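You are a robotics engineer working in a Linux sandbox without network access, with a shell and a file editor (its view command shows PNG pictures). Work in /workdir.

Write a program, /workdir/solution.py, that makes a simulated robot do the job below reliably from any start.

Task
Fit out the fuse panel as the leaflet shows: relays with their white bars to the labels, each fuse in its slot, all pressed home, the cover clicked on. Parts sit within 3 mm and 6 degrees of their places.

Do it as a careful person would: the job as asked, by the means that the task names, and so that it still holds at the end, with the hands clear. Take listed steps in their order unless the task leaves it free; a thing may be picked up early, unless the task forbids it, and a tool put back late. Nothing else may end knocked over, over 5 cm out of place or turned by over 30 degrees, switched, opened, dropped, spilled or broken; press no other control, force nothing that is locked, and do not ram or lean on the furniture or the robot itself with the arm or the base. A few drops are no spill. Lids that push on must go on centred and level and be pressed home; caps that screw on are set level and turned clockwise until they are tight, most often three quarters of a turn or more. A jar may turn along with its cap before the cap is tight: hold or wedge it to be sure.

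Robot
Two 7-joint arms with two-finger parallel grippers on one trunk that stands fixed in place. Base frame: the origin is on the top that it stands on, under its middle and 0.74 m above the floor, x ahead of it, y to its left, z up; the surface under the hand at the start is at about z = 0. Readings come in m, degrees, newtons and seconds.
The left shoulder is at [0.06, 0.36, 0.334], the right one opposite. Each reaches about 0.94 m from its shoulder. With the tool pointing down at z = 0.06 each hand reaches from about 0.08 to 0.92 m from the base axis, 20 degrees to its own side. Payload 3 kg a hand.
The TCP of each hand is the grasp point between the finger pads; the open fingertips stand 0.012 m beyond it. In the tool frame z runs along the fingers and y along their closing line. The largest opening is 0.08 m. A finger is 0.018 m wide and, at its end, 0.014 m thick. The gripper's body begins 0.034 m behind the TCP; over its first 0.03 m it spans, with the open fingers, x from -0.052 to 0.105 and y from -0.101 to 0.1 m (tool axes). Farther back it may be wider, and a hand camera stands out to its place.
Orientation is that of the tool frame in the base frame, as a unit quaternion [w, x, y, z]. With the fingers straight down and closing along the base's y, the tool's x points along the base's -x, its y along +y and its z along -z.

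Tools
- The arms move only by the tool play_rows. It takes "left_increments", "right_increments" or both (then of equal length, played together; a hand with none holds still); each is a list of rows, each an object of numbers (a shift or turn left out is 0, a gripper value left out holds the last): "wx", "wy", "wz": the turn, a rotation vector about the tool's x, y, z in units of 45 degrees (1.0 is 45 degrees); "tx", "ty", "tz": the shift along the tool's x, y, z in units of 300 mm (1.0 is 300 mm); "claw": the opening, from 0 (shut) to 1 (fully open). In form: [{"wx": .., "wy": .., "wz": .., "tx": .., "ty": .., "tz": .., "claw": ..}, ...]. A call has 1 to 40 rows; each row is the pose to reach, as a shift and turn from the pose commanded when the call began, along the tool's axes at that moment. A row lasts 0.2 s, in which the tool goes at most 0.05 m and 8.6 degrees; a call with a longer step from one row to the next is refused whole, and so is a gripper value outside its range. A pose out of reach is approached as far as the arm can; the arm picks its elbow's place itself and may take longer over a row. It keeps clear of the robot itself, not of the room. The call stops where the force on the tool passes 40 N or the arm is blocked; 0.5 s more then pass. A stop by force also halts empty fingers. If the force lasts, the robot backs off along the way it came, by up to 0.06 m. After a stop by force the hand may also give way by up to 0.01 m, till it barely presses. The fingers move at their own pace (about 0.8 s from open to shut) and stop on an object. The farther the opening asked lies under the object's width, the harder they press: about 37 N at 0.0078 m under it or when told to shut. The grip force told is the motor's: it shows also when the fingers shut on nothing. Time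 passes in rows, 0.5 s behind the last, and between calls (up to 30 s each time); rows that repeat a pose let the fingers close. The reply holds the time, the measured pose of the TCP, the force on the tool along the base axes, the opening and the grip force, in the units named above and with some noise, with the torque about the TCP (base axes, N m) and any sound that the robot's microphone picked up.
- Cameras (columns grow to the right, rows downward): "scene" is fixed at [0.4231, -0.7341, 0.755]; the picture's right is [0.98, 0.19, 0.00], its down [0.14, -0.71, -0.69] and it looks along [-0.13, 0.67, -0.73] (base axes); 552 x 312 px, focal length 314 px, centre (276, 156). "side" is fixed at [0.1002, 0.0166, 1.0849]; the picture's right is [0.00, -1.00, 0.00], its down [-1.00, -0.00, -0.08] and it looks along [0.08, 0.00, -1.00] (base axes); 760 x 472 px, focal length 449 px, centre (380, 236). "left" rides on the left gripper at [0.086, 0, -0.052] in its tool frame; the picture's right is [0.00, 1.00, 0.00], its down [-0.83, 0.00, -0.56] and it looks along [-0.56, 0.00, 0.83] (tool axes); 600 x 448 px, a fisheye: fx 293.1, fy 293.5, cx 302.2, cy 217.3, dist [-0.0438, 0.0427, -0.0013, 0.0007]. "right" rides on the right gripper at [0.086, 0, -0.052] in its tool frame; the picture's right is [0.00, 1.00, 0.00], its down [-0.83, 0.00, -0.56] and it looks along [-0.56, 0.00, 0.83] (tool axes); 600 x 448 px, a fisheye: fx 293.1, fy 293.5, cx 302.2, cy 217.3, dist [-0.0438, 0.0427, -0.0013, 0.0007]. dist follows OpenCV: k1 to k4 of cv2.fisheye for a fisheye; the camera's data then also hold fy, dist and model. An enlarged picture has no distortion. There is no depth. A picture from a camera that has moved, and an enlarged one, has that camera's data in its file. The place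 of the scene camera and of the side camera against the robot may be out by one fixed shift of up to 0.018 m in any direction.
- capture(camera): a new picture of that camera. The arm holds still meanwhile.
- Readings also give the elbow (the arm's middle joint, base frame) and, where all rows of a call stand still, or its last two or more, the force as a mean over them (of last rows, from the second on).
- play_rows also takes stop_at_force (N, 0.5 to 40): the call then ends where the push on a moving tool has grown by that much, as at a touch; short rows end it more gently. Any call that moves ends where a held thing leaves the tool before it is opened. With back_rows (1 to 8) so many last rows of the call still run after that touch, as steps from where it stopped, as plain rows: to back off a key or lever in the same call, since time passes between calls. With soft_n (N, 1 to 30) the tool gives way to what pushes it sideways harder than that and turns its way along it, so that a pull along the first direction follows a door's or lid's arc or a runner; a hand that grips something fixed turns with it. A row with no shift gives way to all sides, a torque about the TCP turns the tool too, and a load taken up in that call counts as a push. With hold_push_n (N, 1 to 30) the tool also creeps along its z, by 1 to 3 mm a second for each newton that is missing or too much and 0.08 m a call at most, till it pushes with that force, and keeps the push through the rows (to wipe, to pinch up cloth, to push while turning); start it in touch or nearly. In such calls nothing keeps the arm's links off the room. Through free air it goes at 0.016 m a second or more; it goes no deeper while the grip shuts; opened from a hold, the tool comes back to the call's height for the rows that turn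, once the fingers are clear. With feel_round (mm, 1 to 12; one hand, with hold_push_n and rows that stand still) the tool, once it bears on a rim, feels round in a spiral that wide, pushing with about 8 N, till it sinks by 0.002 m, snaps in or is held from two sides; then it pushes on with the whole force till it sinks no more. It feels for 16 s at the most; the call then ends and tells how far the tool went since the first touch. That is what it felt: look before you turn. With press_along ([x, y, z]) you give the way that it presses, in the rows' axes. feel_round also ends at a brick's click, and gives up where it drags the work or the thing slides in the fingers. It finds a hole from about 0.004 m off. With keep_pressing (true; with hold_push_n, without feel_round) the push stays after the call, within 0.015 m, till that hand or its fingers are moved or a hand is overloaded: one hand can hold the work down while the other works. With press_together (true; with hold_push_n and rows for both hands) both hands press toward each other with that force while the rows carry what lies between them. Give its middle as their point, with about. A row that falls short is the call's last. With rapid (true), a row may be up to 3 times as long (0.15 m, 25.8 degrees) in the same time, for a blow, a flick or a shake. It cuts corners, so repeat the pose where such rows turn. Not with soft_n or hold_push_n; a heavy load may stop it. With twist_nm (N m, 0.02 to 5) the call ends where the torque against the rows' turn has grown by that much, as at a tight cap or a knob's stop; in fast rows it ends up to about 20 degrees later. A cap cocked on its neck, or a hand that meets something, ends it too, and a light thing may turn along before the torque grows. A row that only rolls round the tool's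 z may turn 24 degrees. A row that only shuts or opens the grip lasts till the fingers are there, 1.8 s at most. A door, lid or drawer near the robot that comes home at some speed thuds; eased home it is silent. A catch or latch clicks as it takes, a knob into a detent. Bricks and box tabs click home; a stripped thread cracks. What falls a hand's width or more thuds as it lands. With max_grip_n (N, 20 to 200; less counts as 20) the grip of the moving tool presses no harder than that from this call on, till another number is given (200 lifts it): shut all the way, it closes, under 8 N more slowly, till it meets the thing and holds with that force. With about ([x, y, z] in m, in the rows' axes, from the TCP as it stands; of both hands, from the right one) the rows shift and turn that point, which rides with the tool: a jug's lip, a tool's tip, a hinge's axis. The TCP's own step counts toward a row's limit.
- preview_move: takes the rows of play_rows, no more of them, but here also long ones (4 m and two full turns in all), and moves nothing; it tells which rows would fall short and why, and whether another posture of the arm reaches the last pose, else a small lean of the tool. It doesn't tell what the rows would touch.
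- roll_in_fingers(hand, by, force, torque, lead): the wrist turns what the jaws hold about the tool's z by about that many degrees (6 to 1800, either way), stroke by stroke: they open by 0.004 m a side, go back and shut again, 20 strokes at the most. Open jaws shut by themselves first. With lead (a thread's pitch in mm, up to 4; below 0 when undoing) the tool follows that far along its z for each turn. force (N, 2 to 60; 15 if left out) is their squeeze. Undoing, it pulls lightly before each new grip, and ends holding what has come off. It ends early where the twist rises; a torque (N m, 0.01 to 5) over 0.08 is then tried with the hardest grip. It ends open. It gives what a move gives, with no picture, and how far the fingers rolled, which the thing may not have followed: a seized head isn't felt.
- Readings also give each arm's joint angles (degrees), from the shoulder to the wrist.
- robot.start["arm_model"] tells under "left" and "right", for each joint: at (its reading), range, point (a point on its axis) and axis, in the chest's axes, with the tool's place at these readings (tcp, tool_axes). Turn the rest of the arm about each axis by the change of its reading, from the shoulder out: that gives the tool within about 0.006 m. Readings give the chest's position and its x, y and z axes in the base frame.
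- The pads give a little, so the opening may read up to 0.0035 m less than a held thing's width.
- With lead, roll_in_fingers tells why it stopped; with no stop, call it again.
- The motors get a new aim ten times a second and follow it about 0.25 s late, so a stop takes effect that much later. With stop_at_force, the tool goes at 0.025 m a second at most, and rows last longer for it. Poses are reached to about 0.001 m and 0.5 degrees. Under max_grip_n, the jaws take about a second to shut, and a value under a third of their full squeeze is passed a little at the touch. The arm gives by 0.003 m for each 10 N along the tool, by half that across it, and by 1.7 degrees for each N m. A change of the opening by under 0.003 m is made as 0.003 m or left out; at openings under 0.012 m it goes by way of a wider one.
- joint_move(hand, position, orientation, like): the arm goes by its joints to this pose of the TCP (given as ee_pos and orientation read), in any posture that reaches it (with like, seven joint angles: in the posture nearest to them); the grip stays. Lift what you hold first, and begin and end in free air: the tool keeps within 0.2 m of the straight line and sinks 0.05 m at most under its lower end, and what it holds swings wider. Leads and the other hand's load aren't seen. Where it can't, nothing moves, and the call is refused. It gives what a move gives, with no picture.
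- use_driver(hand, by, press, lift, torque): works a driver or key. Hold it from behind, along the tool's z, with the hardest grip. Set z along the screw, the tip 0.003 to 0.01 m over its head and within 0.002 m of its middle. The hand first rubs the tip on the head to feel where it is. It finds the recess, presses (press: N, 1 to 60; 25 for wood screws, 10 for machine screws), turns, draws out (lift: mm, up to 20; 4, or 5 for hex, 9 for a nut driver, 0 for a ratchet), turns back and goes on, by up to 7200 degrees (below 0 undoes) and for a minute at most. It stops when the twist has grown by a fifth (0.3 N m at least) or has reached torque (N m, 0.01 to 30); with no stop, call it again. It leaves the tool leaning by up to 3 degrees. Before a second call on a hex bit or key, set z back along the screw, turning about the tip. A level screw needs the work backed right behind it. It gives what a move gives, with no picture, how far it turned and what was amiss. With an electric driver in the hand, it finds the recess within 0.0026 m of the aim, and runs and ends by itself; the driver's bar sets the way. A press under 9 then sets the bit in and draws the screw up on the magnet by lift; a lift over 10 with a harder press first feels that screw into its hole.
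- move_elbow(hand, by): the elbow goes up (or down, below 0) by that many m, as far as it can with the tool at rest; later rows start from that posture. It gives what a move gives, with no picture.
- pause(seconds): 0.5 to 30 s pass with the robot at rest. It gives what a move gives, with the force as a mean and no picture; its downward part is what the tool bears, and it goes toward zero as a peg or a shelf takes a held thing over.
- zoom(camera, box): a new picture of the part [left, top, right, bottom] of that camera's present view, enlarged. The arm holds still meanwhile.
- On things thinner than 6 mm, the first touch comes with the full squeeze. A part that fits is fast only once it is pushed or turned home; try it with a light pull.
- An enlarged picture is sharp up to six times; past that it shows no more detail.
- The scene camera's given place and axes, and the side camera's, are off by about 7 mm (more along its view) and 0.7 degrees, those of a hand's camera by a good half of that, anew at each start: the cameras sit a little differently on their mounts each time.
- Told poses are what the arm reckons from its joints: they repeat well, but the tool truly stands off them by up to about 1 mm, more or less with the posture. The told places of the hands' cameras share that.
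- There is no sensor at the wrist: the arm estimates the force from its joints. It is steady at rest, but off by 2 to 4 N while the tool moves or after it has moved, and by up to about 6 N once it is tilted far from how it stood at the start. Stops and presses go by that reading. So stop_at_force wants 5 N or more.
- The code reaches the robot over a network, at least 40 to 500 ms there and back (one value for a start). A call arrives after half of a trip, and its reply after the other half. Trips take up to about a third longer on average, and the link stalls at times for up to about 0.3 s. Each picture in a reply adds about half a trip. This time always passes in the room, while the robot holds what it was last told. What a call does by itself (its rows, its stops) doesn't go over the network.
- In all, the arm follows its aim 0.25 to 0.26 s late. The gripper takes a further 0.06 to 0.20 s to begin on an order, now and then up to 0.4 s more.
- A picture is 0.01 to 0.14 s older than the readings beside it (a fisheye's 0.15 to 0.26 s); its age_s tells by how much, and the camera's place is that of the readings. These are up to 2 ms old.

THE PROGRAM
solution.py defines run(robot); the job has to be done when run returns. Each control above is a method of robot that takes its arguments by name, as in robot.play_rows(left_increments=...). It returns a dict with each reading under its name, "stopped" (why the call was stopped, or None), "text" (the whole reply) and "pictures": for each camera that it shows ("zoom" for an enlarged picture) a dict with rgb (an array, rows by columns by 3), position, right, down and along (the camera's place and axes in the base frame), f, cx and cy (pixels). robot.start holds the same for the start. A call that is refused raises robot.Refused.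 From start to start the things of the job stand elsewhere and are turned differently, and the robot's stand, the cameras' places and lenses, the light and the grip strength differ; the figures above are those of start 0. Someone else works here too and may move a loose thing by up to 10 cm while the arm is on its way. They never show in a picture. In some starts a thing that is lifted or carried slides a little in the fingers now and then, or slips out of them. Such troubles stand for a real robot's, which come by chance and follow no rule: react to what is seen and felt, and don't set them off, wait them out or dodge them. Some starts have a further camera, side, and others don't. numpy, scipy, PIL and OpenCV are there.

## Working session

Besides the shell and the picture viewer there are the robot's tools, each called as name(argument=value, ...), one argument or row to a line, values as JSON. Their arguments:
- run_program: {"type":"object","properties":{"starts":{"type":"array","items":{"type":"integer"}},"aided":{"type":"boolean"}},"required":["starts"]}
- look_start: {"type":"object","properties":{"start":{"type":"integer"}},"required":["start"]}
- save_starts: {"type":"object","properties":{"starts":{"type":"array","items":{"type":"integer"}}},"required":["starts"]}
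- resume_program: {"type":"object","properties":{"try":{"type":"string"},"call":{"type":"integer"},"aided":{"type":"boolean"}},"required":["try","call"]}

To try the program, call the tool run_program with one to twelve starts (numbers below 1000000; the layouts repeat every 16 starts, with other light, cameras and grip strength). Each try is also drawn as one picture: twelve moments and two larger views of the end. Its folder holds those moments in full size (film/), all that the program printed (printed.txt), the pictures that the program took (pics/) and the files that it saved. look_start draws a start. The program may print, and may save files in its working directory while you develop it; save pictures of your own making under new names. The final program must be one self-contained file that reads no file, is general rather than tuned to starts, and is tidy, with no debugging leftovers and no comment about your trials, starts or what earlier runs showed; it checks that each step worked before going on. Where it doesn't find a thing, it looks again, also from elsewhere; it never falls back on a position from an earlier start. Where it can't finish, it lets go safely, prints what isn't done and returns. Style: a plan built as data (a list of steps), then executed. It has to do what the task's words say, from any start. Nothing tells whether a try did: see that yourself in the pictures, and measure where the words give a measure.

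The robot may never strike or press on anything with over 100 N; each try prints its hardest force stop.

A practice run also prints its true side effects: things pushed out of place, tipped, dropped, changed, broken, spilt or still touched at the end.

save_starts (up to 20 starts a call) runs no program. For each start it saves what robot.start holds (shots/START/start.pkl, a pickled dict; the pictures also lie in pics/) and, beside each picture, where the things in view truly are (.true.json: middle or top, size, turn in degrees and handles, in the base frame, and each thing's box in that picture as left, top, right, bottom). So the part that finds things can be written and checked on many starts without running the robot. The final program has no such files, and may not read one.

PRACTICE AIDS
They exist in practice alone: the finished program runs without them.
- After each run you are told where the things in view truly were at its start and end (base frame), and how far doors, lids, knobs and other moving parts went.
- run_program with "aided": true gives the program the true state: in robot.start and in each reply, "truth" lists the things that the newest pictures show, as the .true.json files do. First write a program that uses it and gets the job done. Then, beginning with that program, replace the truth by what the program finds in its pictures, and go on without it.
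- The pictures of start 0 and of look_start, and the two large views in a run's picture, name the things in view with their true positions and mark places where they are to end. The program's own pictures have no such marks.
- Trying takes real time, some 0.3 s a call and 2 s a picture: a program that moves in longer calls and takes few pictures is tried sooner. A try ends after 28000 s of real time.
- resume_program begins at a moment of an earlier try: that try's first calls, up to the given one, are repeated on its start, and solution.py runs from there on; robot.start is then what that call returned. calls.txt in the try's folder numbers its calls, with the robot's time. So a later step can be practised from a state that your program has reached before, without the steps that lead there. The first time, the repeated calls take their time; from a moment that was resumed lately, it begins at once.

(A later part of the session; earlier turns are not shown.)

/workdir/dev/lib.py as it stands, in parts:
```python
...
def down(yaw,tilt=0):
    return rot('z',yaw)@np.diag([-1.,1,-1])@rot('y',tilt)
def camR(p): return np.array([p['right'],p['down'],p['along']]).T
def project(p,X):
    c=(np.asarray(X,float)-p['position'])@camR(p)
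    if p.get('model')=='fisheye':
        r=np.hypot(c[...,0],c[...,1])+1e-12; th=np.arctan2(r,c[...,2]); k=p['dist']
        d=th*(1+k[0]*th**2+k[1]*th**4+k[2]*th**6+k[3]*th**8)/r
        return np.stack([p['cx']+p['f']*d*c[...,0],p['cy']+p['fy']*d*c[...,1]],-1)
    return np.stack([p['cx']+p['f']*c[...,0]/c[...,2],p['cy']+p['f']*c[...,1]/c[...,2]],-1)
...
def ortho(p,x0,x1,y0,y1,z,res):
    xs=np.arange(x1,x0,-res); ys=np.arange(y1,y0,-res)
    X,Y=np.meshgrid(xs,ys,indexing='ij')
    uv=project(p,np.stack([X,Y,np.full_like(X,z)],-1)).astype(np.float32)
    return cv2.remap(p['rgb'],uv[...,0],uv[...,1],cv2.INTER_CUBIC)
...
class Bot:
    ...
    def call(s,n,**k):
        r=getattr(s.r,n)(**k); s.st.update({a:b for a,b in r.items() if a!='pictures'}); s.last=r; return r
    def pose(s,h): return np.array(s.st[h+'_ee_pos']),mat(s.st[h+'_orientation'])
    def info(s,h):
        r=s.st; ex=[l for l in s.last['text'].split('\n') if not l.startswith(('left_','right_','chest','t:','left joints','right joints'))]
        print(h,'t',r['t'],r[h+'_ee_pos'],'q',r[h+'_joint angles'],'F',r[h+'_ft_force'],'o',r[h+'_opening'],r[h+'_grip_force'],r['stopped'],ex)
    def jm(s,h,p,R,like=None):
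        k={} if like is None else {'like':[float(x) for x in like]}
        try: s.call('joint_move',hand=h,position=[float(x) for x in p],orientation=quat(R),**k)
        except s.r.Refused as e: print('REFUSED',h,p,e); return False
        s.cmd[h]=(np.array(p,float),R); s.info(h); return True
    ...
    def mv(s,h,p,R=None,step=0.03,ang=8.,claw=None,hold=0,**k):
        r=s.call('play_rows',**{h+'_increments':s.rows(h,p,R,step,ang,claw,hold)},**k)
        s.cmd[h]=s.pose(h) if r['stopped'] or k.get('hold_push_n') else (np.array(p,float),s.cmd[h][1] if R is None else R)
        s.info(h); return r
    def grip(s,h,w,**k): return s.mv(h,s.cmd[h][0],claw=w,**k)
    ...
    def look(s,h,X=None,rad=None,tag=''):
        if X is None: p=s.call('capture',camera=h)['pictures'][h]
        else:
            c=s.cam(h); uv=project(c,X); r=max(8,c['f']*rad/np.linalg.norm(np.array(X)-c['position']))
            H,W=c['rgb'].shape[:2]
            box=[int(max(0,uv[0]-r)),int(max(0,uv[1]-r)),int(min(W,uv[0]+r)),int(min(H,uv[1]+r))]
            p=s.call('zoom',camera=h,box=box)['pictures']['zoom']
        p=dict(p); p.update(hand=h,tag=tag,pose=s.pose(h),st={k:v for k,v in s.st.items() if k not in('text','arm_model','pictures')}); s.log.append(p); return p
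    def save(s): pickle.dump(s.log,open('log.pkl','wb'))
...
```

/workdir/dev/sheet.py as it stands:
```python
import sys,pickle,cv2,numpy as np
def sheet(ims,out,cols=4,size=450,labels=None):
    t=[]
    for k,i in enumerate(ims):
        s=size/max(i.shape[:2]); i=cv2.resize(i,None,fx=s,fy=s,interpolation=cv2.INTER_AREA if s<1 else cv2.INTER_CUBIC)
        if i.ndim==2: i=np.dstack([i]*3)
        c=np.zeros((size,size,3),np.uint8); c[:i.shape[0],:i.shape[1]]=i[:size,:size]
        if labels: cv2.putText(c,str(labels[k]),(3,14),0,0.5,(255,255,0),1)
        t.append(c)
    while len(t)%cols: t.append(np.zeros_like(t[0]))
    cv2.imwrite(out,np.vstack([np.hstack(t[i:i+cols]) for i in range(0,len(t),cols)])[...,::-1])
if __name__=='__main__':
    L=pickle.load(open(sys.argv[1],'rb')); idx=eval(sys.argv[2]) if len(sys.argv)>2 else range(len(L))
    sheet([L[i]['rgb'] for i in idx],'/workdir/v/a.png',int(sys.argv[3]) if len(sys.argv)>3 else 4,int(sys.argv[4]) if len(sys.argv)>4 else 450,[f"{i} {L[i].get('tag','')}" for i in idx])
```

View /workdir/v/a.png

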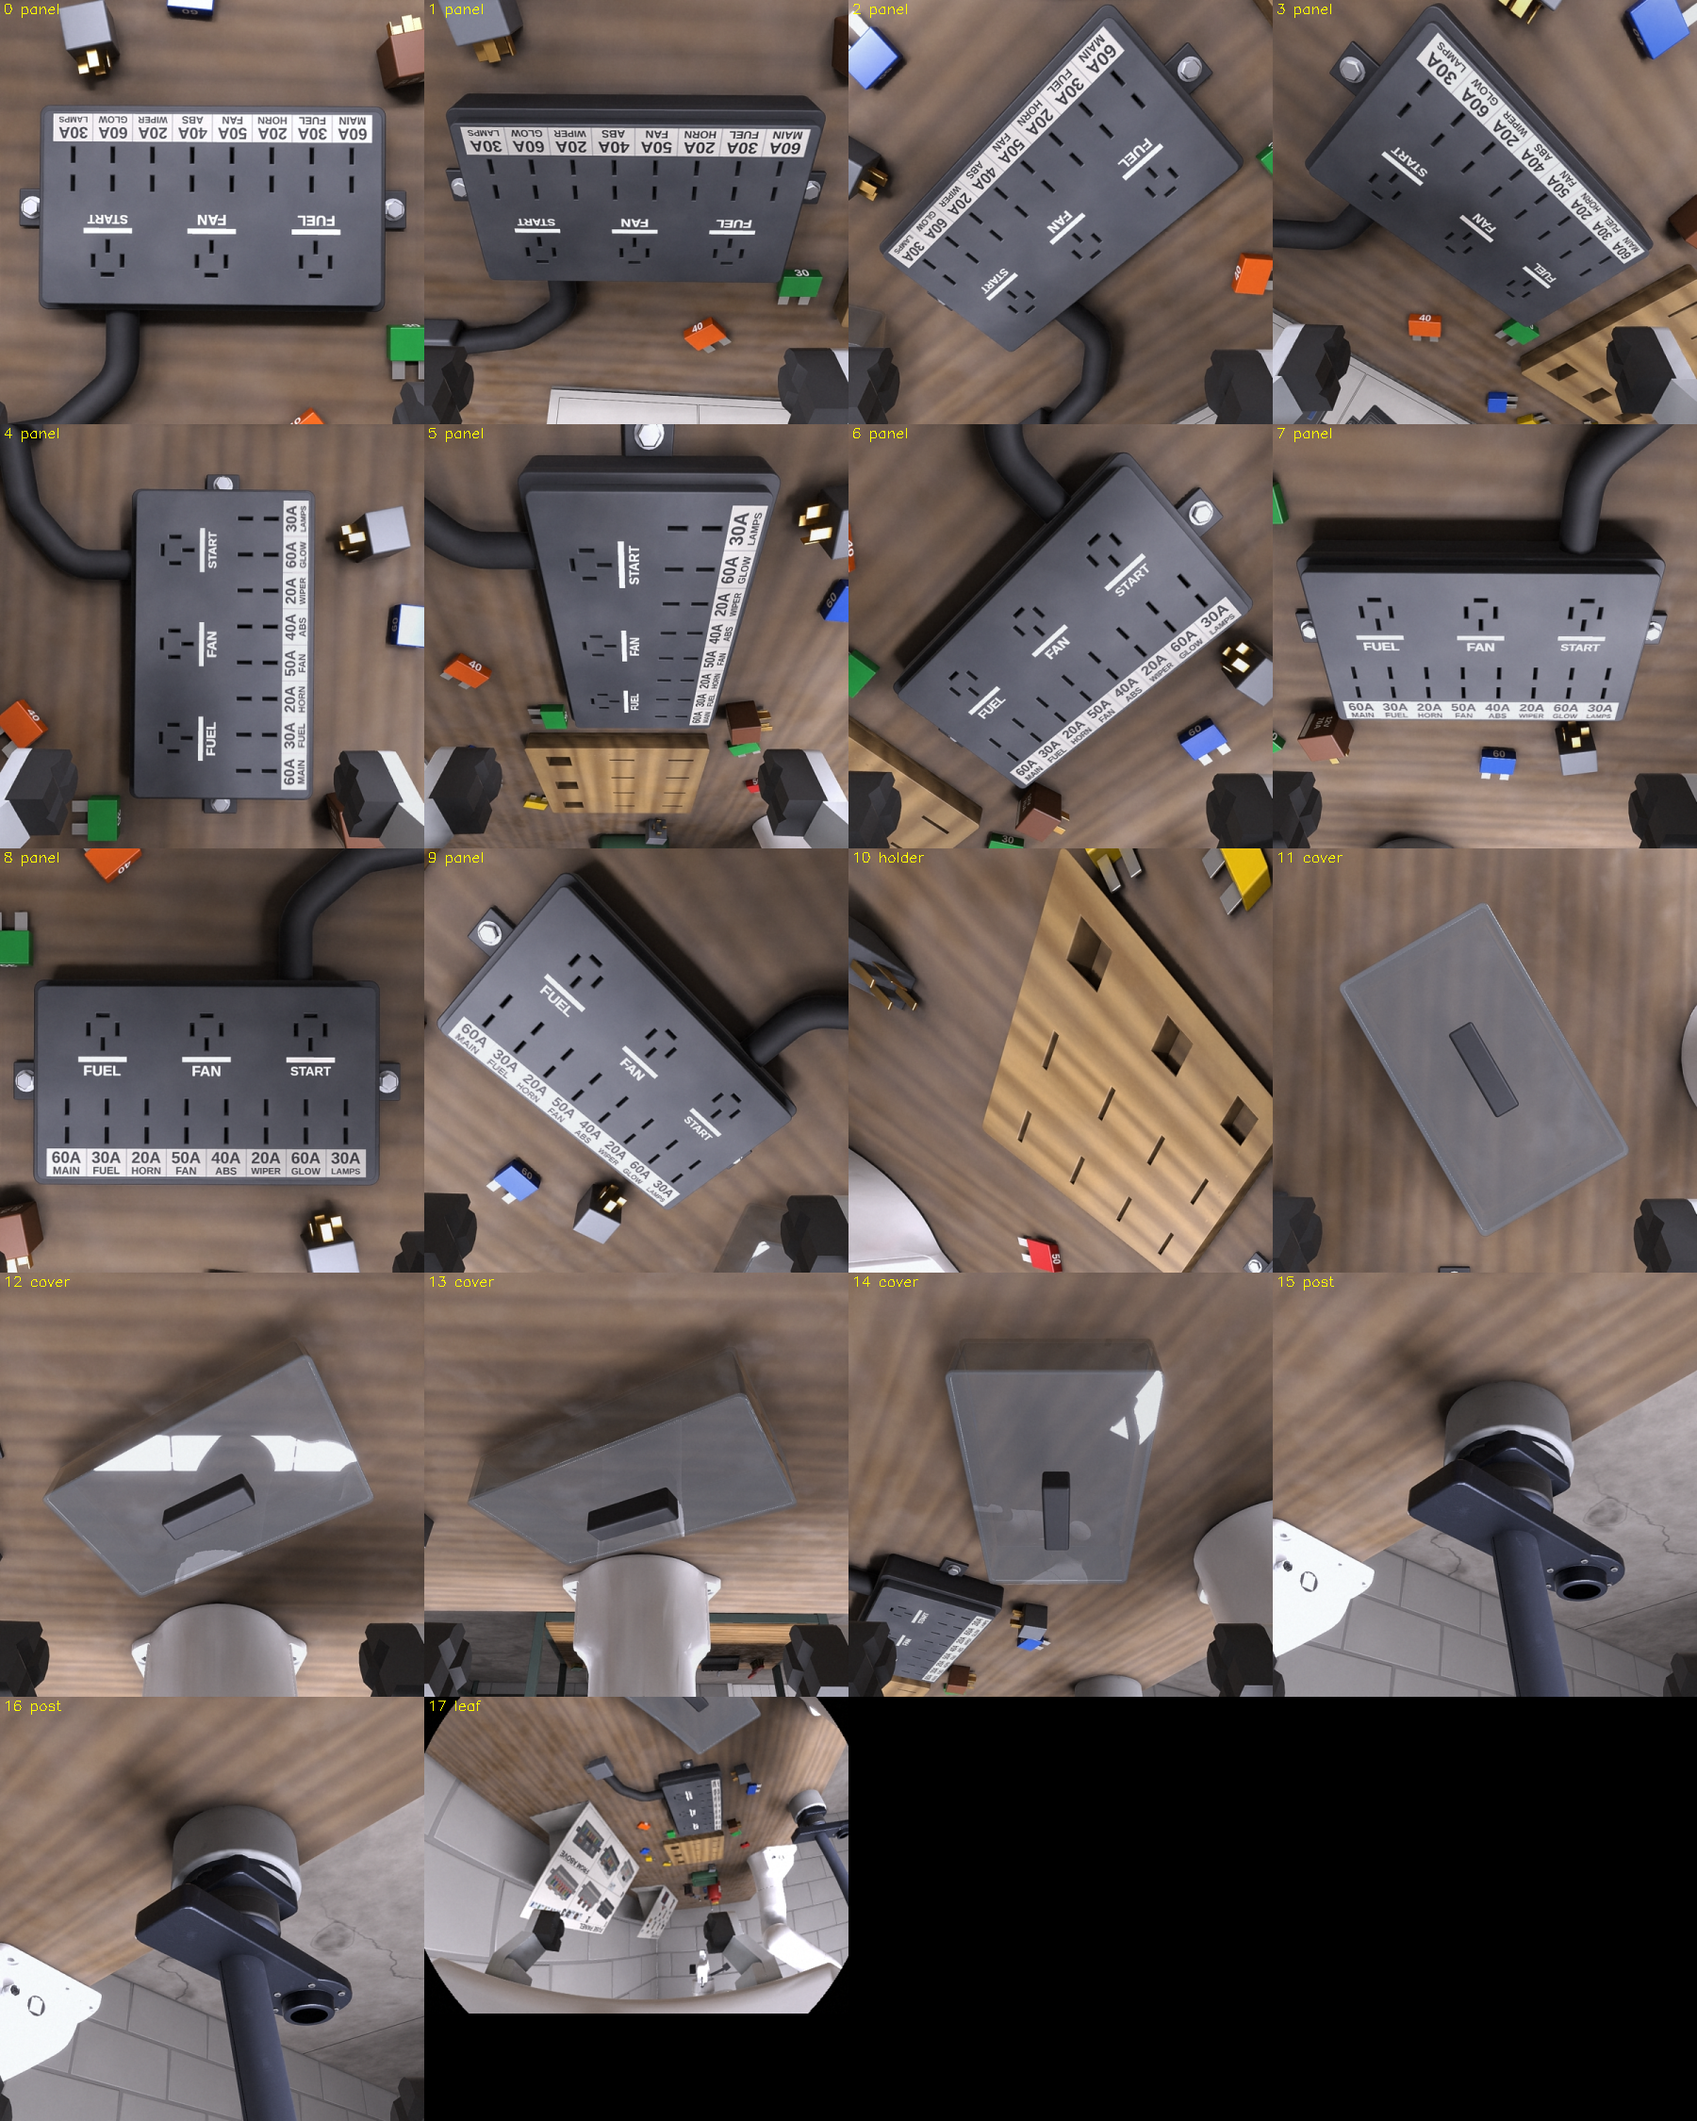

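```bash
cd /workdir; cat > dev/ba0.py <<'EOF'
import sys; sys.path.insert(0,'/workdir/dev')
from lib import *
from scipy.optimize import least_squares
from scipy import ndimage as ni
L=pickle.load(open('runs/004_start0/log.pkl','rb'))
res=0.00025; x0,x1,y0,y1=0.24,0.40,-0.19,0.05
def slots(p,z):
    o=ortho(p,x0,x1,y0,y1,z,res); g=o.astype(np.float32).mean(2)
    bg=cv2.medianBlur(g.astype(np.uint8),31).astype(np.float32)
    d=np.clip(1-g/(bg+1),0,1); lab,n=ni.label(d>0.35); out=[]
    for i,s in enumerate(ni.find_objects(lab)):
        h,w=s[0].stop-s[0].start,s[1].stop-s[1].start
        if 22<max(h,w)<46 and 4<min(h,w)<16 and 40<bg[s].mean()<150 and (lab[s]==i+1).mean()>0.6:
            m=ni.binary_dilation(lab==i+1,iterations=3)*np.clip(d-0.1,0,0.4); c=ni.center_of_mass(m)
            out.append([x1-c[0]*res,y1-c[1]*res,z,h*res,w*res])
    return np.array(out),o
ref,o=slots(L[8],0.03); cv2.imwrite('v/a.png',o[...,::-1]); print(len(ref))
obs=[]
for k in range(10):
    s,_=slots(L[k],0.03)
    D=s[:,None,:2]-ref[None,:,:2]; c=D.reshape(-1,2); c=c[np.linalg.norm(c,axis=1)<0.012]
    sc=[(np.linalg.norm(D-t,axis=2).min(1)<0.002).sum() for t in c]; t=c[np.argmax(sc)]
    E=np.linalg.norm(D-t,axis=2); print(k,len(s),max(sc),t.round(4))
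    for i in range(len(s)):
        if E[i].min()<0.003: obs.append((k,E[i].argmin(),project(L[k],s[i,:3])))
def corr(p,x):
    q=dict(p); R=camR(p); q['position']=p['position']+R@x[:3]; R=R@Rot.from_rotvec(x[3:6]).as_matrix()
    q['right'],q['down'],q['along']=R.T; q['cx']=p['cx']+x[6]; q['cy']=p['cy']+x[7]; return q
def f(x):
    X=np.c_[x[9:].reshape(-1,2),np.full(len(ref),x[8])]; C=[corr(L[k],x) for k in range(10)]
    return np.concatenate([project(C[k],X[j])-uv for k,j,uv in obs]+[x[6:8]*1.0])
r=least_squares(f,np.r_[np.zeros(8),0.03,ref[:,:2].ravel()],loss='soft_l1',x_scale='jac')
x=r.x; print('he mm',x[:3]*1000,'deg',np.degrees(x[3:6]),x[6:8],'z',x[8],'rms',np.sqrt((r.fun**2).mean()))
e=r.fun[:-2].reshape(-1,2); ks=np.array([o[0] for o in obs])
for k in range(10): print(k,e[ks==k].mean(0).round(2),e[ks==k].std(0).round(2),L[k]['f'])
X=x[9:].reshape(-1,2); i=np.lexsort((X[:,1],X[:,0].round(2)))
print((np.c_[X,ref[:,3:]][i]*1000).round(2))
pickle.dump(x[:9],open('dev/he0.pkl','wb'))
cv2.imwrite('v/a.png',ortho(corr(L[8],x),x0,x1,y0,y1,x[8],0.0002)[...,::-1])
EOF
python3 dev/ba0.py
```

```text
29
0 28 28 [ 0.0085 -0.0041]
1 29 11 [-0.0041 -0.0046]
2 28 28 [ 0.008  -0.0072]
3 28 28 [0.0114 0.0008]
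4 29 28 [0.0063 0.0006]
5 30 23 [0.0083 0.0051]
6 28 28 [0.0033 0.0034]
7 29 28 [-0.0007  0.0002]
8 29 29 [0. 0.]
9 28 28 [-0.0004 -0.0037]
he mm [ 2.81781447 -1.97175641 -3.0923656 ] deg [ 0.49036358 -0.20234892 -0.27014355] [-0.51008313 -1.40498759] z 0.03254814155081588 rms 4.660947959775472
0 [-0.46  0.84] [0.26 0.29] 735.5
1 [ 0.46 31.09] [4.79 3.26] 580.6
2 [-0.74 -1.54] [0.19 0.38] 582.1
3 [ 0.31 -1.16] [0.19 0.25] 488.4
4 [-1.98  0.66] [0.19 0.28] 488.4
5 [1.45 0.2 ] [0.36 0.28] 488.7
6 [0.39 0.45] [0.27 0.17] 582.1
7 [-0.71  0.61] [0.15 0.24] 585.4
8 [ 0.6  -1.74] [0.27 0.41] 735.5
9 [ 0.58 -0.15] [0.2  0.31] 580.1
[[ 2.7960e+02 -1.4898e+02  9.7500e+00  2.7500e+00]
 [ 2.7967e+02 -1.2593e+02  9.7500e+00  2.7500e+00]
 [ 2.7971e+02 -1.0289e+02  9.7500e+00  2.7500e+00]
 [ 2.7975e+02 -7.9860e+01  9.7500e+00  2.7500e+00]
 [ 2.7978e+02 -5.6810e+01  9.7500e+00  2.7500e+00]
 [ 2.7984e+02 -3.3790e+01  9.7500e+00  2.7500e+00]
 [ 2.7990e+02 -1.0730e+01  9.7500e+00  2.7500e+00]
 [ 2.7995e+02  1.2320e+01  9.7500e+00  2.7500e+00]
 [ 2.9591e+02 -1.4916e+02  9.7500e+00  2.5000e+00]
 [ 2.9595e+02 -1.2607e+02  9.7500e+00  2.5000e+00]
 [ 2.9598e+02 -1.0302e+02  9.7500e+00  2.5000e+00]
 [ 2.9605e+02 -8.0000e+01  9.7500e+00  2.5000e+00]
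 [ 2.9608e+02 -5.6840e+01  9.7500e+00  2.5000e+00]
 [ 2.9613e+02 -3.3750e+01  9.7500e+00  2.5000e+00]
 [ 2.9618e+02 -1.0680e+01  9.5000e+00  2.5000e+00]
 [ 2.9622e+02  1.2390e+01  9.7500e+00  2.7500e+00]
 [ 3.3252e+02 -1.2867e+02  8.0000e+00  2.7500e+00]
 [ 3.3266e+02 -6.8530e+01  7.7500e+00  2.7500e+00]
 [ 3.3278e+02 -8.3500e+00  7.7500e+00  2.7500e+00]
 [ 3.4091e+02 -1.3714e+02  8.0000e+00  2.7500e+00]
 [ 3.4095e+02 -1.2029e+02  8.0000e+00  2.7500e+00]
 [ 3.4103e+02 -7.6980e+01  8.0000e+00  2.7500e+00]
 [ 3.4108e+02 -6.0140e+01  8.0000e+00  2.7500e+00]
 [ 3.4118e+02 -1.6790e+01  8.0000e+00  2.7500e+00]
 [ 3.4121e+02  6.0000e-02  7.7500e+00  2.7500e+00]
 [ 3.4891e+02 -1.2885e+02  2.5000e+00  8.0000e+00]
 [ 3.4907e+02 -6.8640e+01  2.7500e+00  8.0000e+00]
 [ 3.4918e+02 -8.3200e+00  2.7500e+00  7.7500e+00]
 [ 3.9880e+02  4.6150e+01  2.7500e+00  5.7500e+00]]
```

```bash
cd /workdir; sed -i 's/<0.012\]/<0.02]/' dev/ba0.py; python3 dev/ba0.py | head -23; python3 - <<'EOF'
import sys; sys.path.insert(0,'/workdir/dev')
from lib import *
L=pickle.load(open('runs/004_start0/log.pkl','rb')); x=pickle.load(open('dev/he0.pkl','rb'))
def corr(p,x):
    q=dict(p); R=camR(p); q['position']=p['position']+R@x[:3]; R=R@Rot.from_rotvec(x[3:6]).as_matrix()
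    q['right'],q['down'],q['along']=R.T; q['cx']=p['cx']+x[6]; q['cy']=p['cy']+x[7]; return q
o=ortho(corr(L[8],x),0.24,0.39,-0.19,0.05,x[8],0.0002).copy()
for i in range(0,o.shape[0],50): cv2.line(o,(0,i),(8,i),(255,255,0)); cv2.putText(o,str(390-i//5),(10,i+4),0,0.35,(255,255,0))
for j in range(0,o.shape[1],50): cv2.line(o,(j,0),(j,8),(255,255,0)); cv2.putText(o,str(50-j//5),(j-10,20),0,0.35,(255,255,0))
cv2.imwrite('v/a.png',o[...,::-1])
EOF
```

```text
29
0 28 28 [ 0.0085 -0.0041]
1 29 28 [ 0.0127 -0.0048]
2 28 28 [ 0.008  -0.0072]
3 28 28 [0.0114 0.0008]
4 29 28 [0.0063 0.0006]
5 30 23 [0.0083 0.0051]
6 28 28 [0.0033 0.0034]
7 29 28 [-0.0007  0.0002]
8 29 29 [0. 0.]
9 28 28 [-0.0004 -0.0037]
he mm [ 2.75683115 -1.83265477 -4.07257231] deg [ 0.58981396 -0.14719242 -0.336949  ] [-0.08547837 -2.19349453] z 0.03309637741351582 rms 1.0384462100461775
0 [-0.76  1.44] [0.29 0.22] 735.5
1 [ 0.47 -1.38] [0.23 0.23] 580.6
2 [-0.54 -0.72] [0.17 0.27] 582.1
3 [ 0.02 -0.54] [0.18 0.29] 488.4
4 [-2.32  0.32] [0.12 0.26] 488.4
5 [1.1  0.73] [0.32 0.37] 488.7
6 [0.16 0.51] [0.2  0.19] 582.1
7 [-0.6   0.85] [0.14 0.28] 585.4
8 [ 0.58 -2.04] [0.29 0.46] 735.5
9 [1.   0.05] [0.16 0.37] 580.1
[[ 2.7966e+02 -1.4928e+02  9.7500e+00  2.7500e+00]
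```

View /workdir/v/a.png

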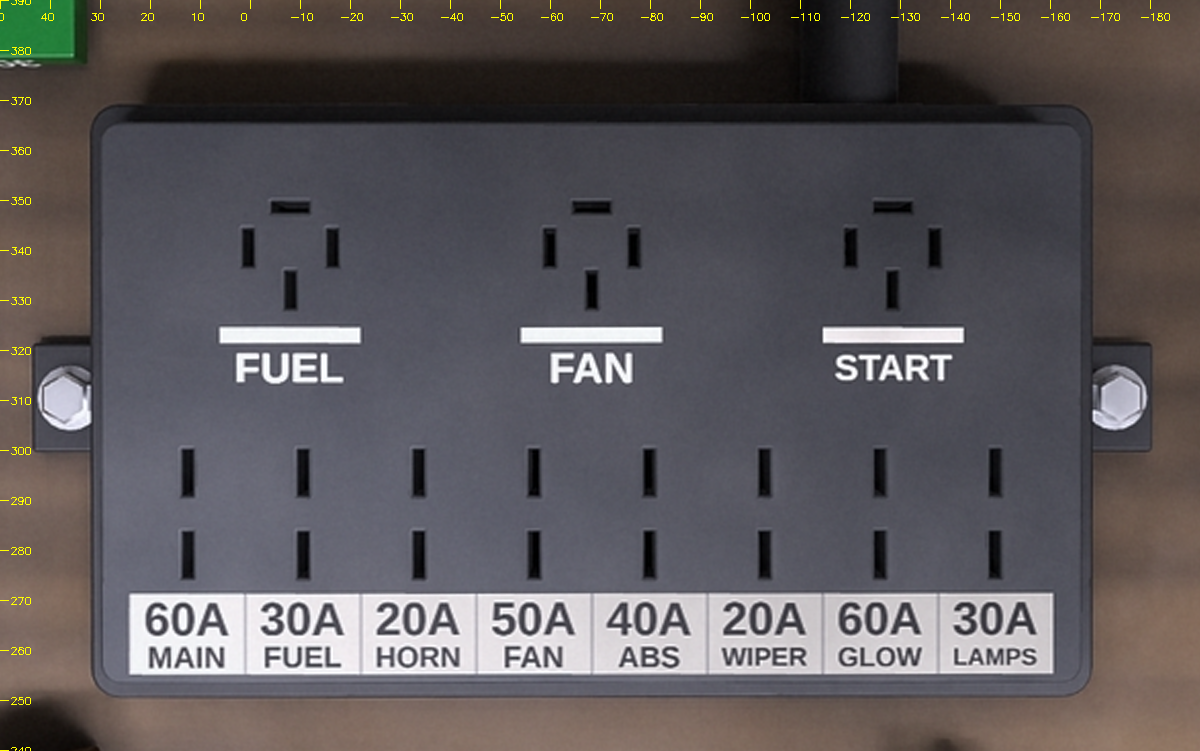

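```bash
cd /workdir; cat >> dev/lib.py <<'EOF'
def corr(p,x):
    q=dict(p); R=camR(p); q['position']=p['position']+R@x[:3]; R=R@Rot.from_rotvec(x[3:6]).as_matrix()
    q['right'],q['down'],q['along']=R.T; return q
def planeview(p,O,U,V,ur,vr,res,step=0.01):
    us=np.arange(ur[0],ur[1],res); vs=np.arange(vr[0],vr[1],res)
    X=np.array(O)+us[None,:,None]*np.array(U)+vs[:,None,None]*np.array(V)
    uv=project(p,X).astype(np.float32); o=cv2.remap(p['rgb'],uv[...,0],uv[...,1],cv2.INTER_CUBIC)
    if step:
        for u in np.arange(np.ceil(ur[0]/step)*step,ur[1],step):
            j=int(round((u-ur[0])/res)); cv2.putText(o,str(round(u*1000)),(j-8,12),0,0.35,(255,255,0))
            for v in np.arange(np.ceil(vr[0]/step)*step,vr[1],step):
                i=int(round((v-vr[0])/res)); cv2.circle(o,(j,i),1,(255,0,0),-1)
        for v in np.arange(np.ceil(vr[0]/step)*step,vr[1],step): cv2.putText(o,str(round(v*1000)),(0,int((v-vr[0])/res)+4),0,0.35,(255,255,0))
    return o
EOF
python3 - <<'EOF'
import sys; sys.path.insert(0,'/workdir/dev')
from lib import *
O=pickle.load(open('runs/003_start0/out.pkl','rb')); x=pickle.load(open('dev/he0.pkl','rb'))
Z=[corr(r['pictures']['zoom'],x) for r in O if 'zoom' in r['pictures']]
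T=np.array([0.3496,0.05,0.26])
a=planeview(Z[0],T,[-1,0,0],[0,0,1],(-0.07,0.12),(-0.02,0.13),0.00025)
b=planeview(Z[1],T,[-1,0,0],[0,0,1],(-0.11,0.11),(-0.02,0.13),0.00025)
cv2.imwrite('v/a.png',np.hstack([a,b])[...,::-1])
L=pickle.load(open('runs/004_start0/log.pkl','rb'))
EOF
```

```text
(no output)
```

View /workdir/v/a.png

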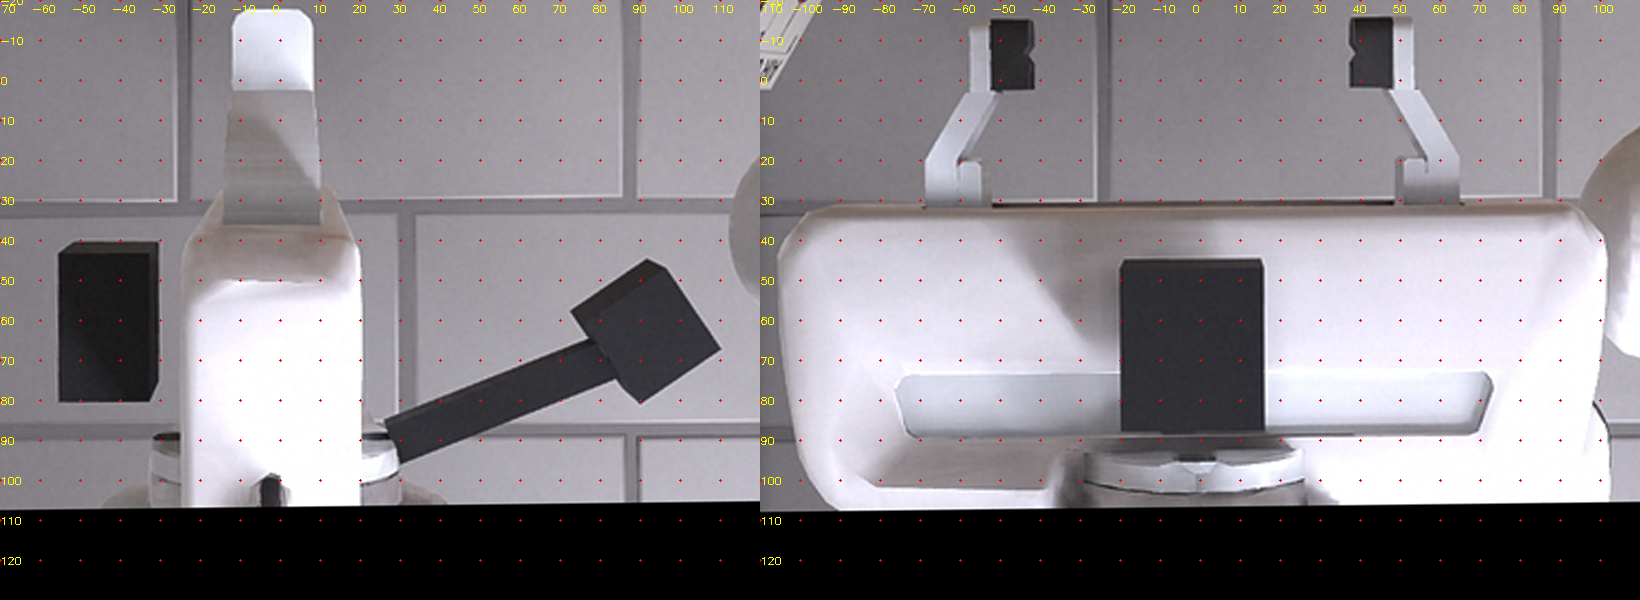

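```bash
cd /workdir; cat > solution.py <<'EOF'
import sys; sys.path.insert(0,'/workdir/dev')
from lib import *
def run(robot):
    b=Bot(robot)
    try: go(b)
    finally: b.save()
def go(b):
    robot=b.r
    b.jm('right',[0.35,-0.25,0.30],down(90,-45),like=[0,-20,20,150,40,60,-100])
    c=np.array([0.199,0.115,0.0045]); yb=119; d=np.array([np.cos(np.radians(yb)),np.sin(np.radians(yb)),0])
    body=c-d*0.00635
    R=down(yb-180); g=body+d*0.01025; g[2]=0.0135
    b.jm('left',g+[0,0,0.12],R,like=[40,-30,0,160,0,50,-20])
    b.mv('left',g+[0,0,0.03],claw=0.042)
    b.look('left',body,0.03,'pre')
    b.mv('left',g,step=0.01)
    b.look('left',body,0.03,'down')
    b.grip('left',0.0)
    b.look('left',body,0.03,'grip')
    b.mv('left',g+[0,0,0.15])
    off=R.T@(body-g)
    H=np.array([0.36,0.0,0.22]); RA=down(-90,-45); RB=down(90,-45)
    b.jm('left',H-RA@off,RA,like=[0,-20,20,150,40,60,-100])
    pB=H-RB[:,2]*0.013
    b.mv('right',pB-RB[:,2]*0.12,claw=0.042)
    b.look('right',H,0.03,'B far')
    rows=b.rows('right',pB,step=0.01); print(robot.preview_move(right_increments=rows)['text'])
    b.mv('right',pB-RB[:,2]*0.03)
    b.look('right',H,0.03,'B near'); b.look('left',H,0.03,'A near')
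    b.mv('right',pB,step=0.01)
    b.look('right',H,0.03,'B at'); b.look('left',H,0.03,'A at')
    b.grip('right',0.0)
    b.look('right',H,0.03,'B shut')
    b.grip('left',0.042)
    b.mv('left',b.cmd['left'][0]-RA[:,2]*0.1)
    b.look('right',H,0.03,'B has'); b.look('left',H,0.03,'A away')
    b.jm('left',[0.35,0.30,0.28],down(-90,-20))
    S=np.array([0.2879,-0.0107,0.033]); R=down(90)
    b.mv('right',S+[0,0,0.0108+0.013+0.0127+0.06],R)
    b.mv('right',S+[0,0,0.0108+0.013+0.0127+0.005])
    b.look('right',S,0.04,'hover')
    b.mv('right',S+[0,0,0.0108+0.013-0.003],stop_at_force=10)
    b.look('right',S,0.04,'in')
    b.call('pause',seconds=0.5); b.info('right')
EOF
```

```text
(no output)
```

run_program(
  starts=[0],
)

```text
start 0: the program ran to its end; ended at 42 s after 32 calls; force stops 0; side effects: fb fuse1 is still touched; picture: runs/005_start0/film.png
truly, at the start (base frame, m): blue fuse middle [0.168, -0.083, 0.004], turned 174.0 degrees; green fuse middle [0.199, 0.115, 0.004], turned 119.0 degrees; yellow fuse middle [0.499, 0.202, 0.004], turned -14.0 degrees; red fuse middle [0.158, 0.213, 0.004], turned -62.0 degrees; orange fuse middle [0.458, -0.006, 0.004], turned 40.0 degrees; yellow fuse middle [0.451, 0.263, 0.004], turned -114.0 degrees; blue fuse middle [0.495, 0.139, 0.004], turned 134.0 degrees; green fuse middle [0.4, 0.056, 0.004], turned 0.0 degrees; grey relay middle [0.285, 0.352, 0.014], turned -101.0 degrees; grey relay middle [0.208, -0.145, 0.014], turned 11.0 degrees; brown relay middle [0.212, 0.049, 0.014], turned -169.0 degrees; clear fuse panel cover middle [0.287, -0.35, 0.03], turned 120.0 degrees; fuse panel leaflet middle [0.646, 0.052, 0.133], turned -94.0 degrees; wooden fuse holder middle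 [0.335, 0.18, 0.009], turned -90.0 degrees; green scrap tray middle [0.32, 0.475, 0.018], turned -90.0 degrees
truly, at the end (base frame, m): blue fuse middle [0.168, -0.083, 0.004], turned 174.0 degrees; green fuse middle [0.288, -0.012, 0.044], turned 90.0 degrees; yellow fuse middle [0.499, 0.202, 0.004], turned -14.0 degrees; red fuse middle [0.158, 0.213, 0.004], turned -62.0 degrees; orange fuse middle [0.458, -0.006, 0.004], turned 40.0 degrees; yellow fuse middle [0.451, 0.263, 0.004], turned -114.0 degrees; blue fuse middle [0.495, 0.139, 0.004], turned 134.0 degrees; green fuse middle [0.4, 0.056, 0.004], turned 0.0 degrees; grey relay middle [0.285, 0.352, 0.014], turned -101.0 degrees; grey relay middle [0.208, -0.145, 0.014], turned 11.0 degrees; brown relay middle [0.212, 0.049, 0.014], turned -169.0 degrees; clear fuse panel cover middle [0.287, -0.35, 0.03], turned 120.0 degrees; wooden fuse holder middle [0.335, 0.18, 0.009], turned -90.0 degrees; green scrap tray middle [0.32, 0.475, 0.018], turned -90.0 degrees; fuse panel leaflet middle [0.646, 0.052, 0.133], turned -94.0 degrees; red filter cover middle [0.28, 0.62, 0.052], turned -90.0 degrees
.6, 2.8] o 0.0801 0.1 None []
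left t 6.9 [0.1971, 0.1189, 0.1328] q [14.2, -35.7, 64.4, 173.7, 57.2, 38.9, -37.7] F [0.1, 0.0, 0.6] o 0.0801 0.1 None []
left t 9.1 [0.197, 0.1186, 0.0435] q [-64.1, -12.6, 143.9, 167.6, 72.4, 7.5, -52.7] F [1.2, 0.5, 1.7] o 0.042 0.3 None []
left t 10.9 [0.1972, 0.1183, 0.0133] q [-64.6, -23.4, 147.0, 161.1, 94.1, 12.4, -70.6] F [-1.3, -0.1, 1.4] o 0.042 0.0 None []
left t 12.8 [0.1971, 0.1184, 0.0134] q [-64.7, -23.4, 147.0, 161.1, 94.0, 12.4, -70.5] F [-1.4, -0.2, 1.3] o 0.0283 37.1 None []
left t 16.1 [0.1962, 0.118, 0.1638] q [17.7, -44.8, 58.7, 173.4, 53.3, 48.5, -35.6] F [0.1, 2.2, -1.7] o 0.0283 37.2 None []
left t 19.2 [0.3605, 0.0133, 0.2186] q [38.1, -9.2, 7.8, 152.7, 89.1, 30.4, -122.6] F [-2.3, 2.3, 0.4] o 0.0283 36.5 None []
right t 21.2 [0.3591, -0.0933, 0.3139] q [2.4, -36.5, 26.4, 159.3, 72.9, 57.7, -107.9] F [-0.6, -2.5, 3.1] o 0.042 0.0 None []
every row is in reach
right t 23.3 [0.3595, -0.0303, 0.2502] q [5.4, -20.2, 36.6, 155.1, 86.4, 42.4, -116.3] F [-0.5, -1.2, 3.5] o 0.042 0.0 None []
right t 25.8 [0.3594, -0.0098, 0.2286] q [5.9, -13.5, 39.5, 152.6, 90.6, 36.9, -120.1] F [1.1, -0.8, 4.2] o 0.042 0.1 None []
right t 28.4 [0.3605, -0.009, 0.229] q [5.8, -13.3, 39.5, 152.4, 90.4, 36.9, -120.2] F [2.6, -0.5, 2.5] o 0.0283 36.8 None []
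left t 30.0 [0.36, 0.0136, 0.219] q [38.1, -9.3, 7.9, 152.8, 89.2, 30.2, -122.5] F [-0.7, 3.8, -0.1] o 0.0423 0.0 None []
left t 31.6 [0.3593, 0.0844, 0.2899] q [31.2, -28.8, 3.1, 160.8, 67.3, 40.7, -106.6] F [1.8, 1.2, -1.2] o 0.0423 0.0 None []
left t 34.7 [0.3499, 0.3002, 0.2794] q [-8.4, -45.3, 9.8, 166.7, 30.9, 62.4, -107.2] F [0.2, 1.3, 1.6] o 0.0423 0.1 None []
right t 36.7 [0.2873, -0.0107, 0.1295] q [-14.7, 3.9, 70.0, 153.3, -8.6, 25.4, -26.9] F [0.5, -0.6, 1.8] o 0.0283 37.6 None []
right t 37.9 [0.2873, -0.0105, 0.0742] q [3.7, 18.3, 45.8, 150.3, -38.6, 20.9, -5.4] F [0.7, 0.5, 2.4] o 0.0283 36.9 None []
right t 40.1 [0.2882, -0.0103, 0.063] q [6.5, 20.3, 42.1, 149.4, -42.1, 20.0, -2.9] F [0.4, 1.0, 2.3] o 0.0283 36.8 stopped in row 1 (right hand): the force on the tool changed by as much as was asked; the commanded pose now lies on the row's line, as far along as the tool got ["stopped in row 1 (right hand): the force on the tool changed by as much as was asked; the commanded pose now lies on the row's line, as far along as the tool got"]
right t 41.9 [0.2882, -0.0103, 0.063] q [6.5, 20.3, 42.1, 149.4, -42.2, 20.0, -2.9] F [0.9, 1.4, 1.1] o 0.0283 37.0 None []
```

```bash
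cd /workdir; python3 dev/sheet.py runs/005_start0/log.pkl "range(13)" 5 360; head -3 runs/005_start0/printed.txt
```

```text
right t 4.2 [0.3502, -0.25, 0.3004] q [-10.6, -42.6, 7.8, 166.1, 53.6, 72.1, -120.0] F [0.0, -0.6, 2.8] o 0.0801 0.1 None []
left t 6.9 [0.1971, 0.1189, 0.1328] q [14.2, -35.7, 64.4, 173.7, 57.2, 38.9, -37.7] F [0.1, 0.0, 0.6] o 0.0801 0.1 None []
left t 9.1 [0.197, 0.1186, 0.0435] q [-64.1, -12.6, 143.9, 167.6, 72.4, 7.5, -52.7] F [1.2, 0.5, 1.7] o 0.042 0.3 None []
```

View /workdir/v/a.png

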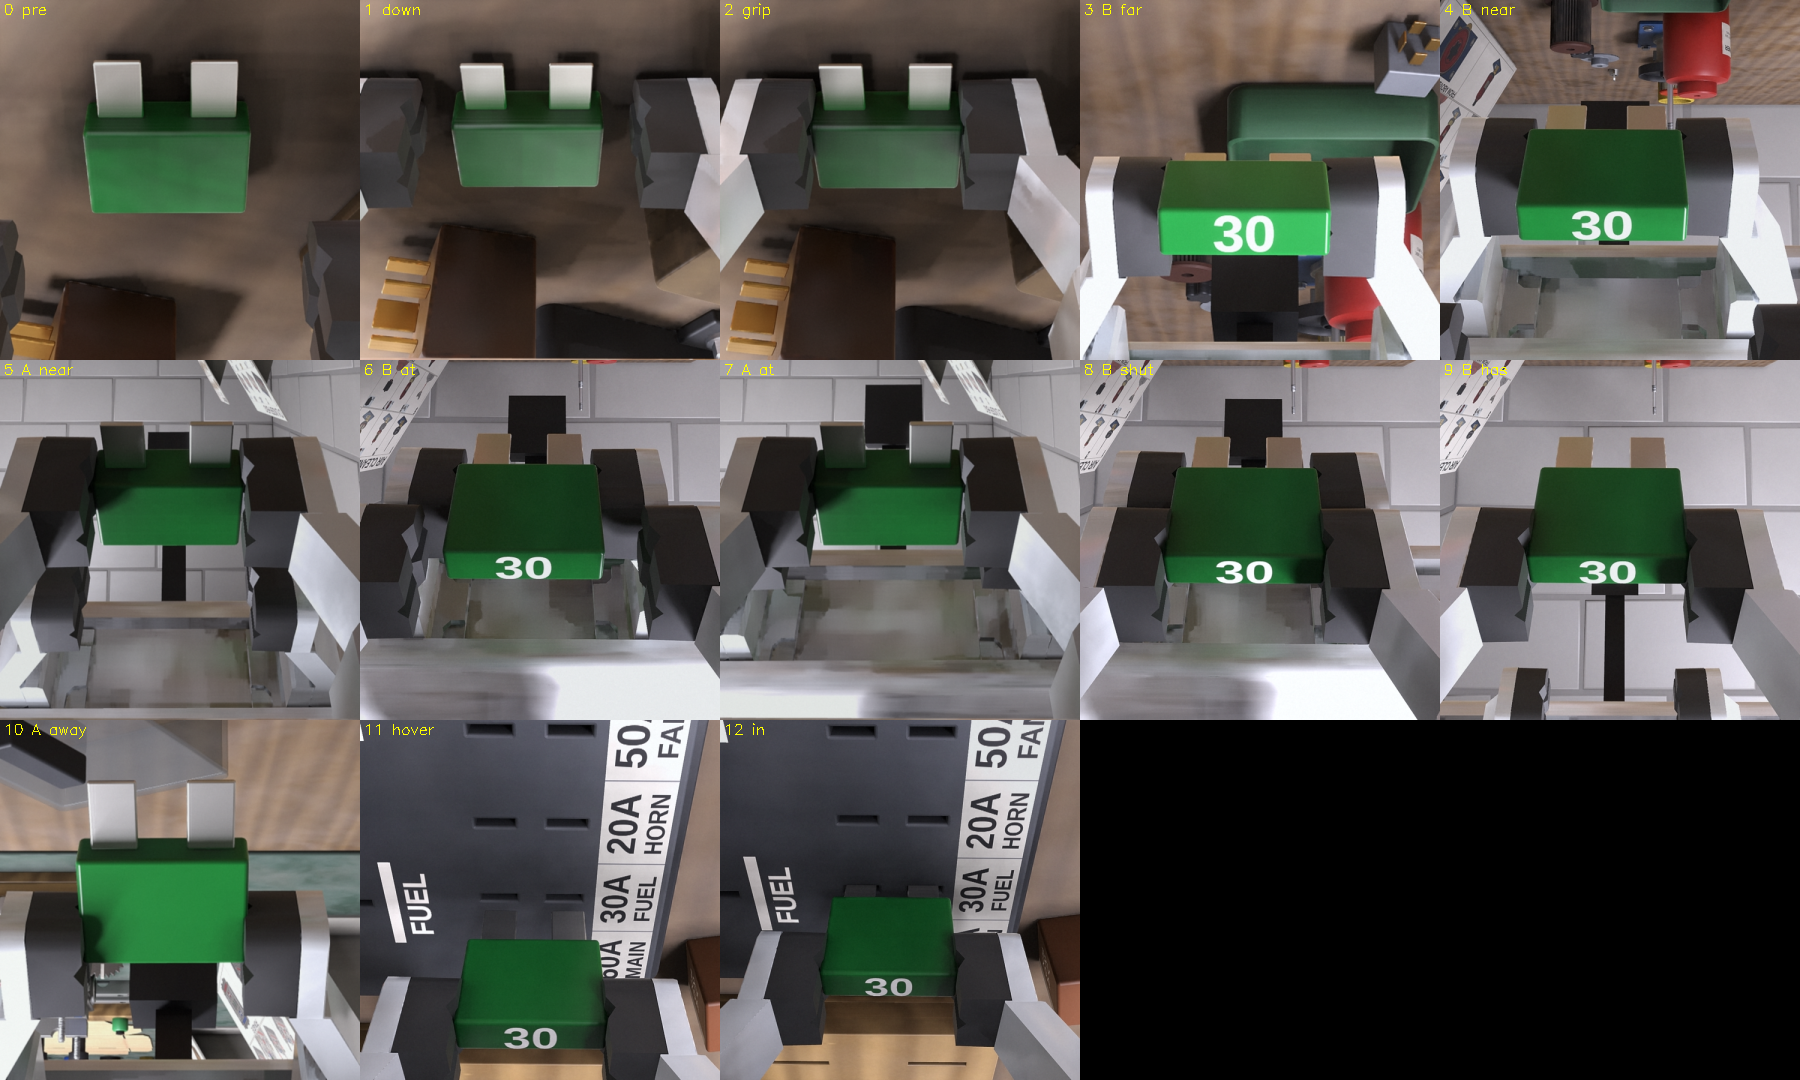

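```bash
cd /workdir; cat > solution.py <<'EOF'
import sys; sys.path.insert(0,'/workdir/dev')
from lib import *
def run(robot):
    b=Bot(robot)
    try: go(b)
    finally: b.save()
def go(b):
    robot=b.r
    S=np.array([0.2879,-0.0107,0.033])
    p=b.cmd['right'][0].copy()
    for k in range(16):
        p[2]-=0.0012
        r=b.mv('right',p,hold=2)
        if r['stopped']: break
    print(r['text'])
    b.look('right',S,0.04,'in')
    b.call('pause',seconds=0.5); b.info('right')
    for k in range(4):
        p=b.pose('right')[0]+[0,0,0.0015]
        b.mv('right',p,hold=2)
    b.grip('right',0.036)
    b.mv('right',p+[0,0,0.05])
    b.look('right',S,0.04,'after')
EOF
sed -i "s/r\['stopped'\],ex)/ex)/" dev/lib.py
```

```text
(no output)
```

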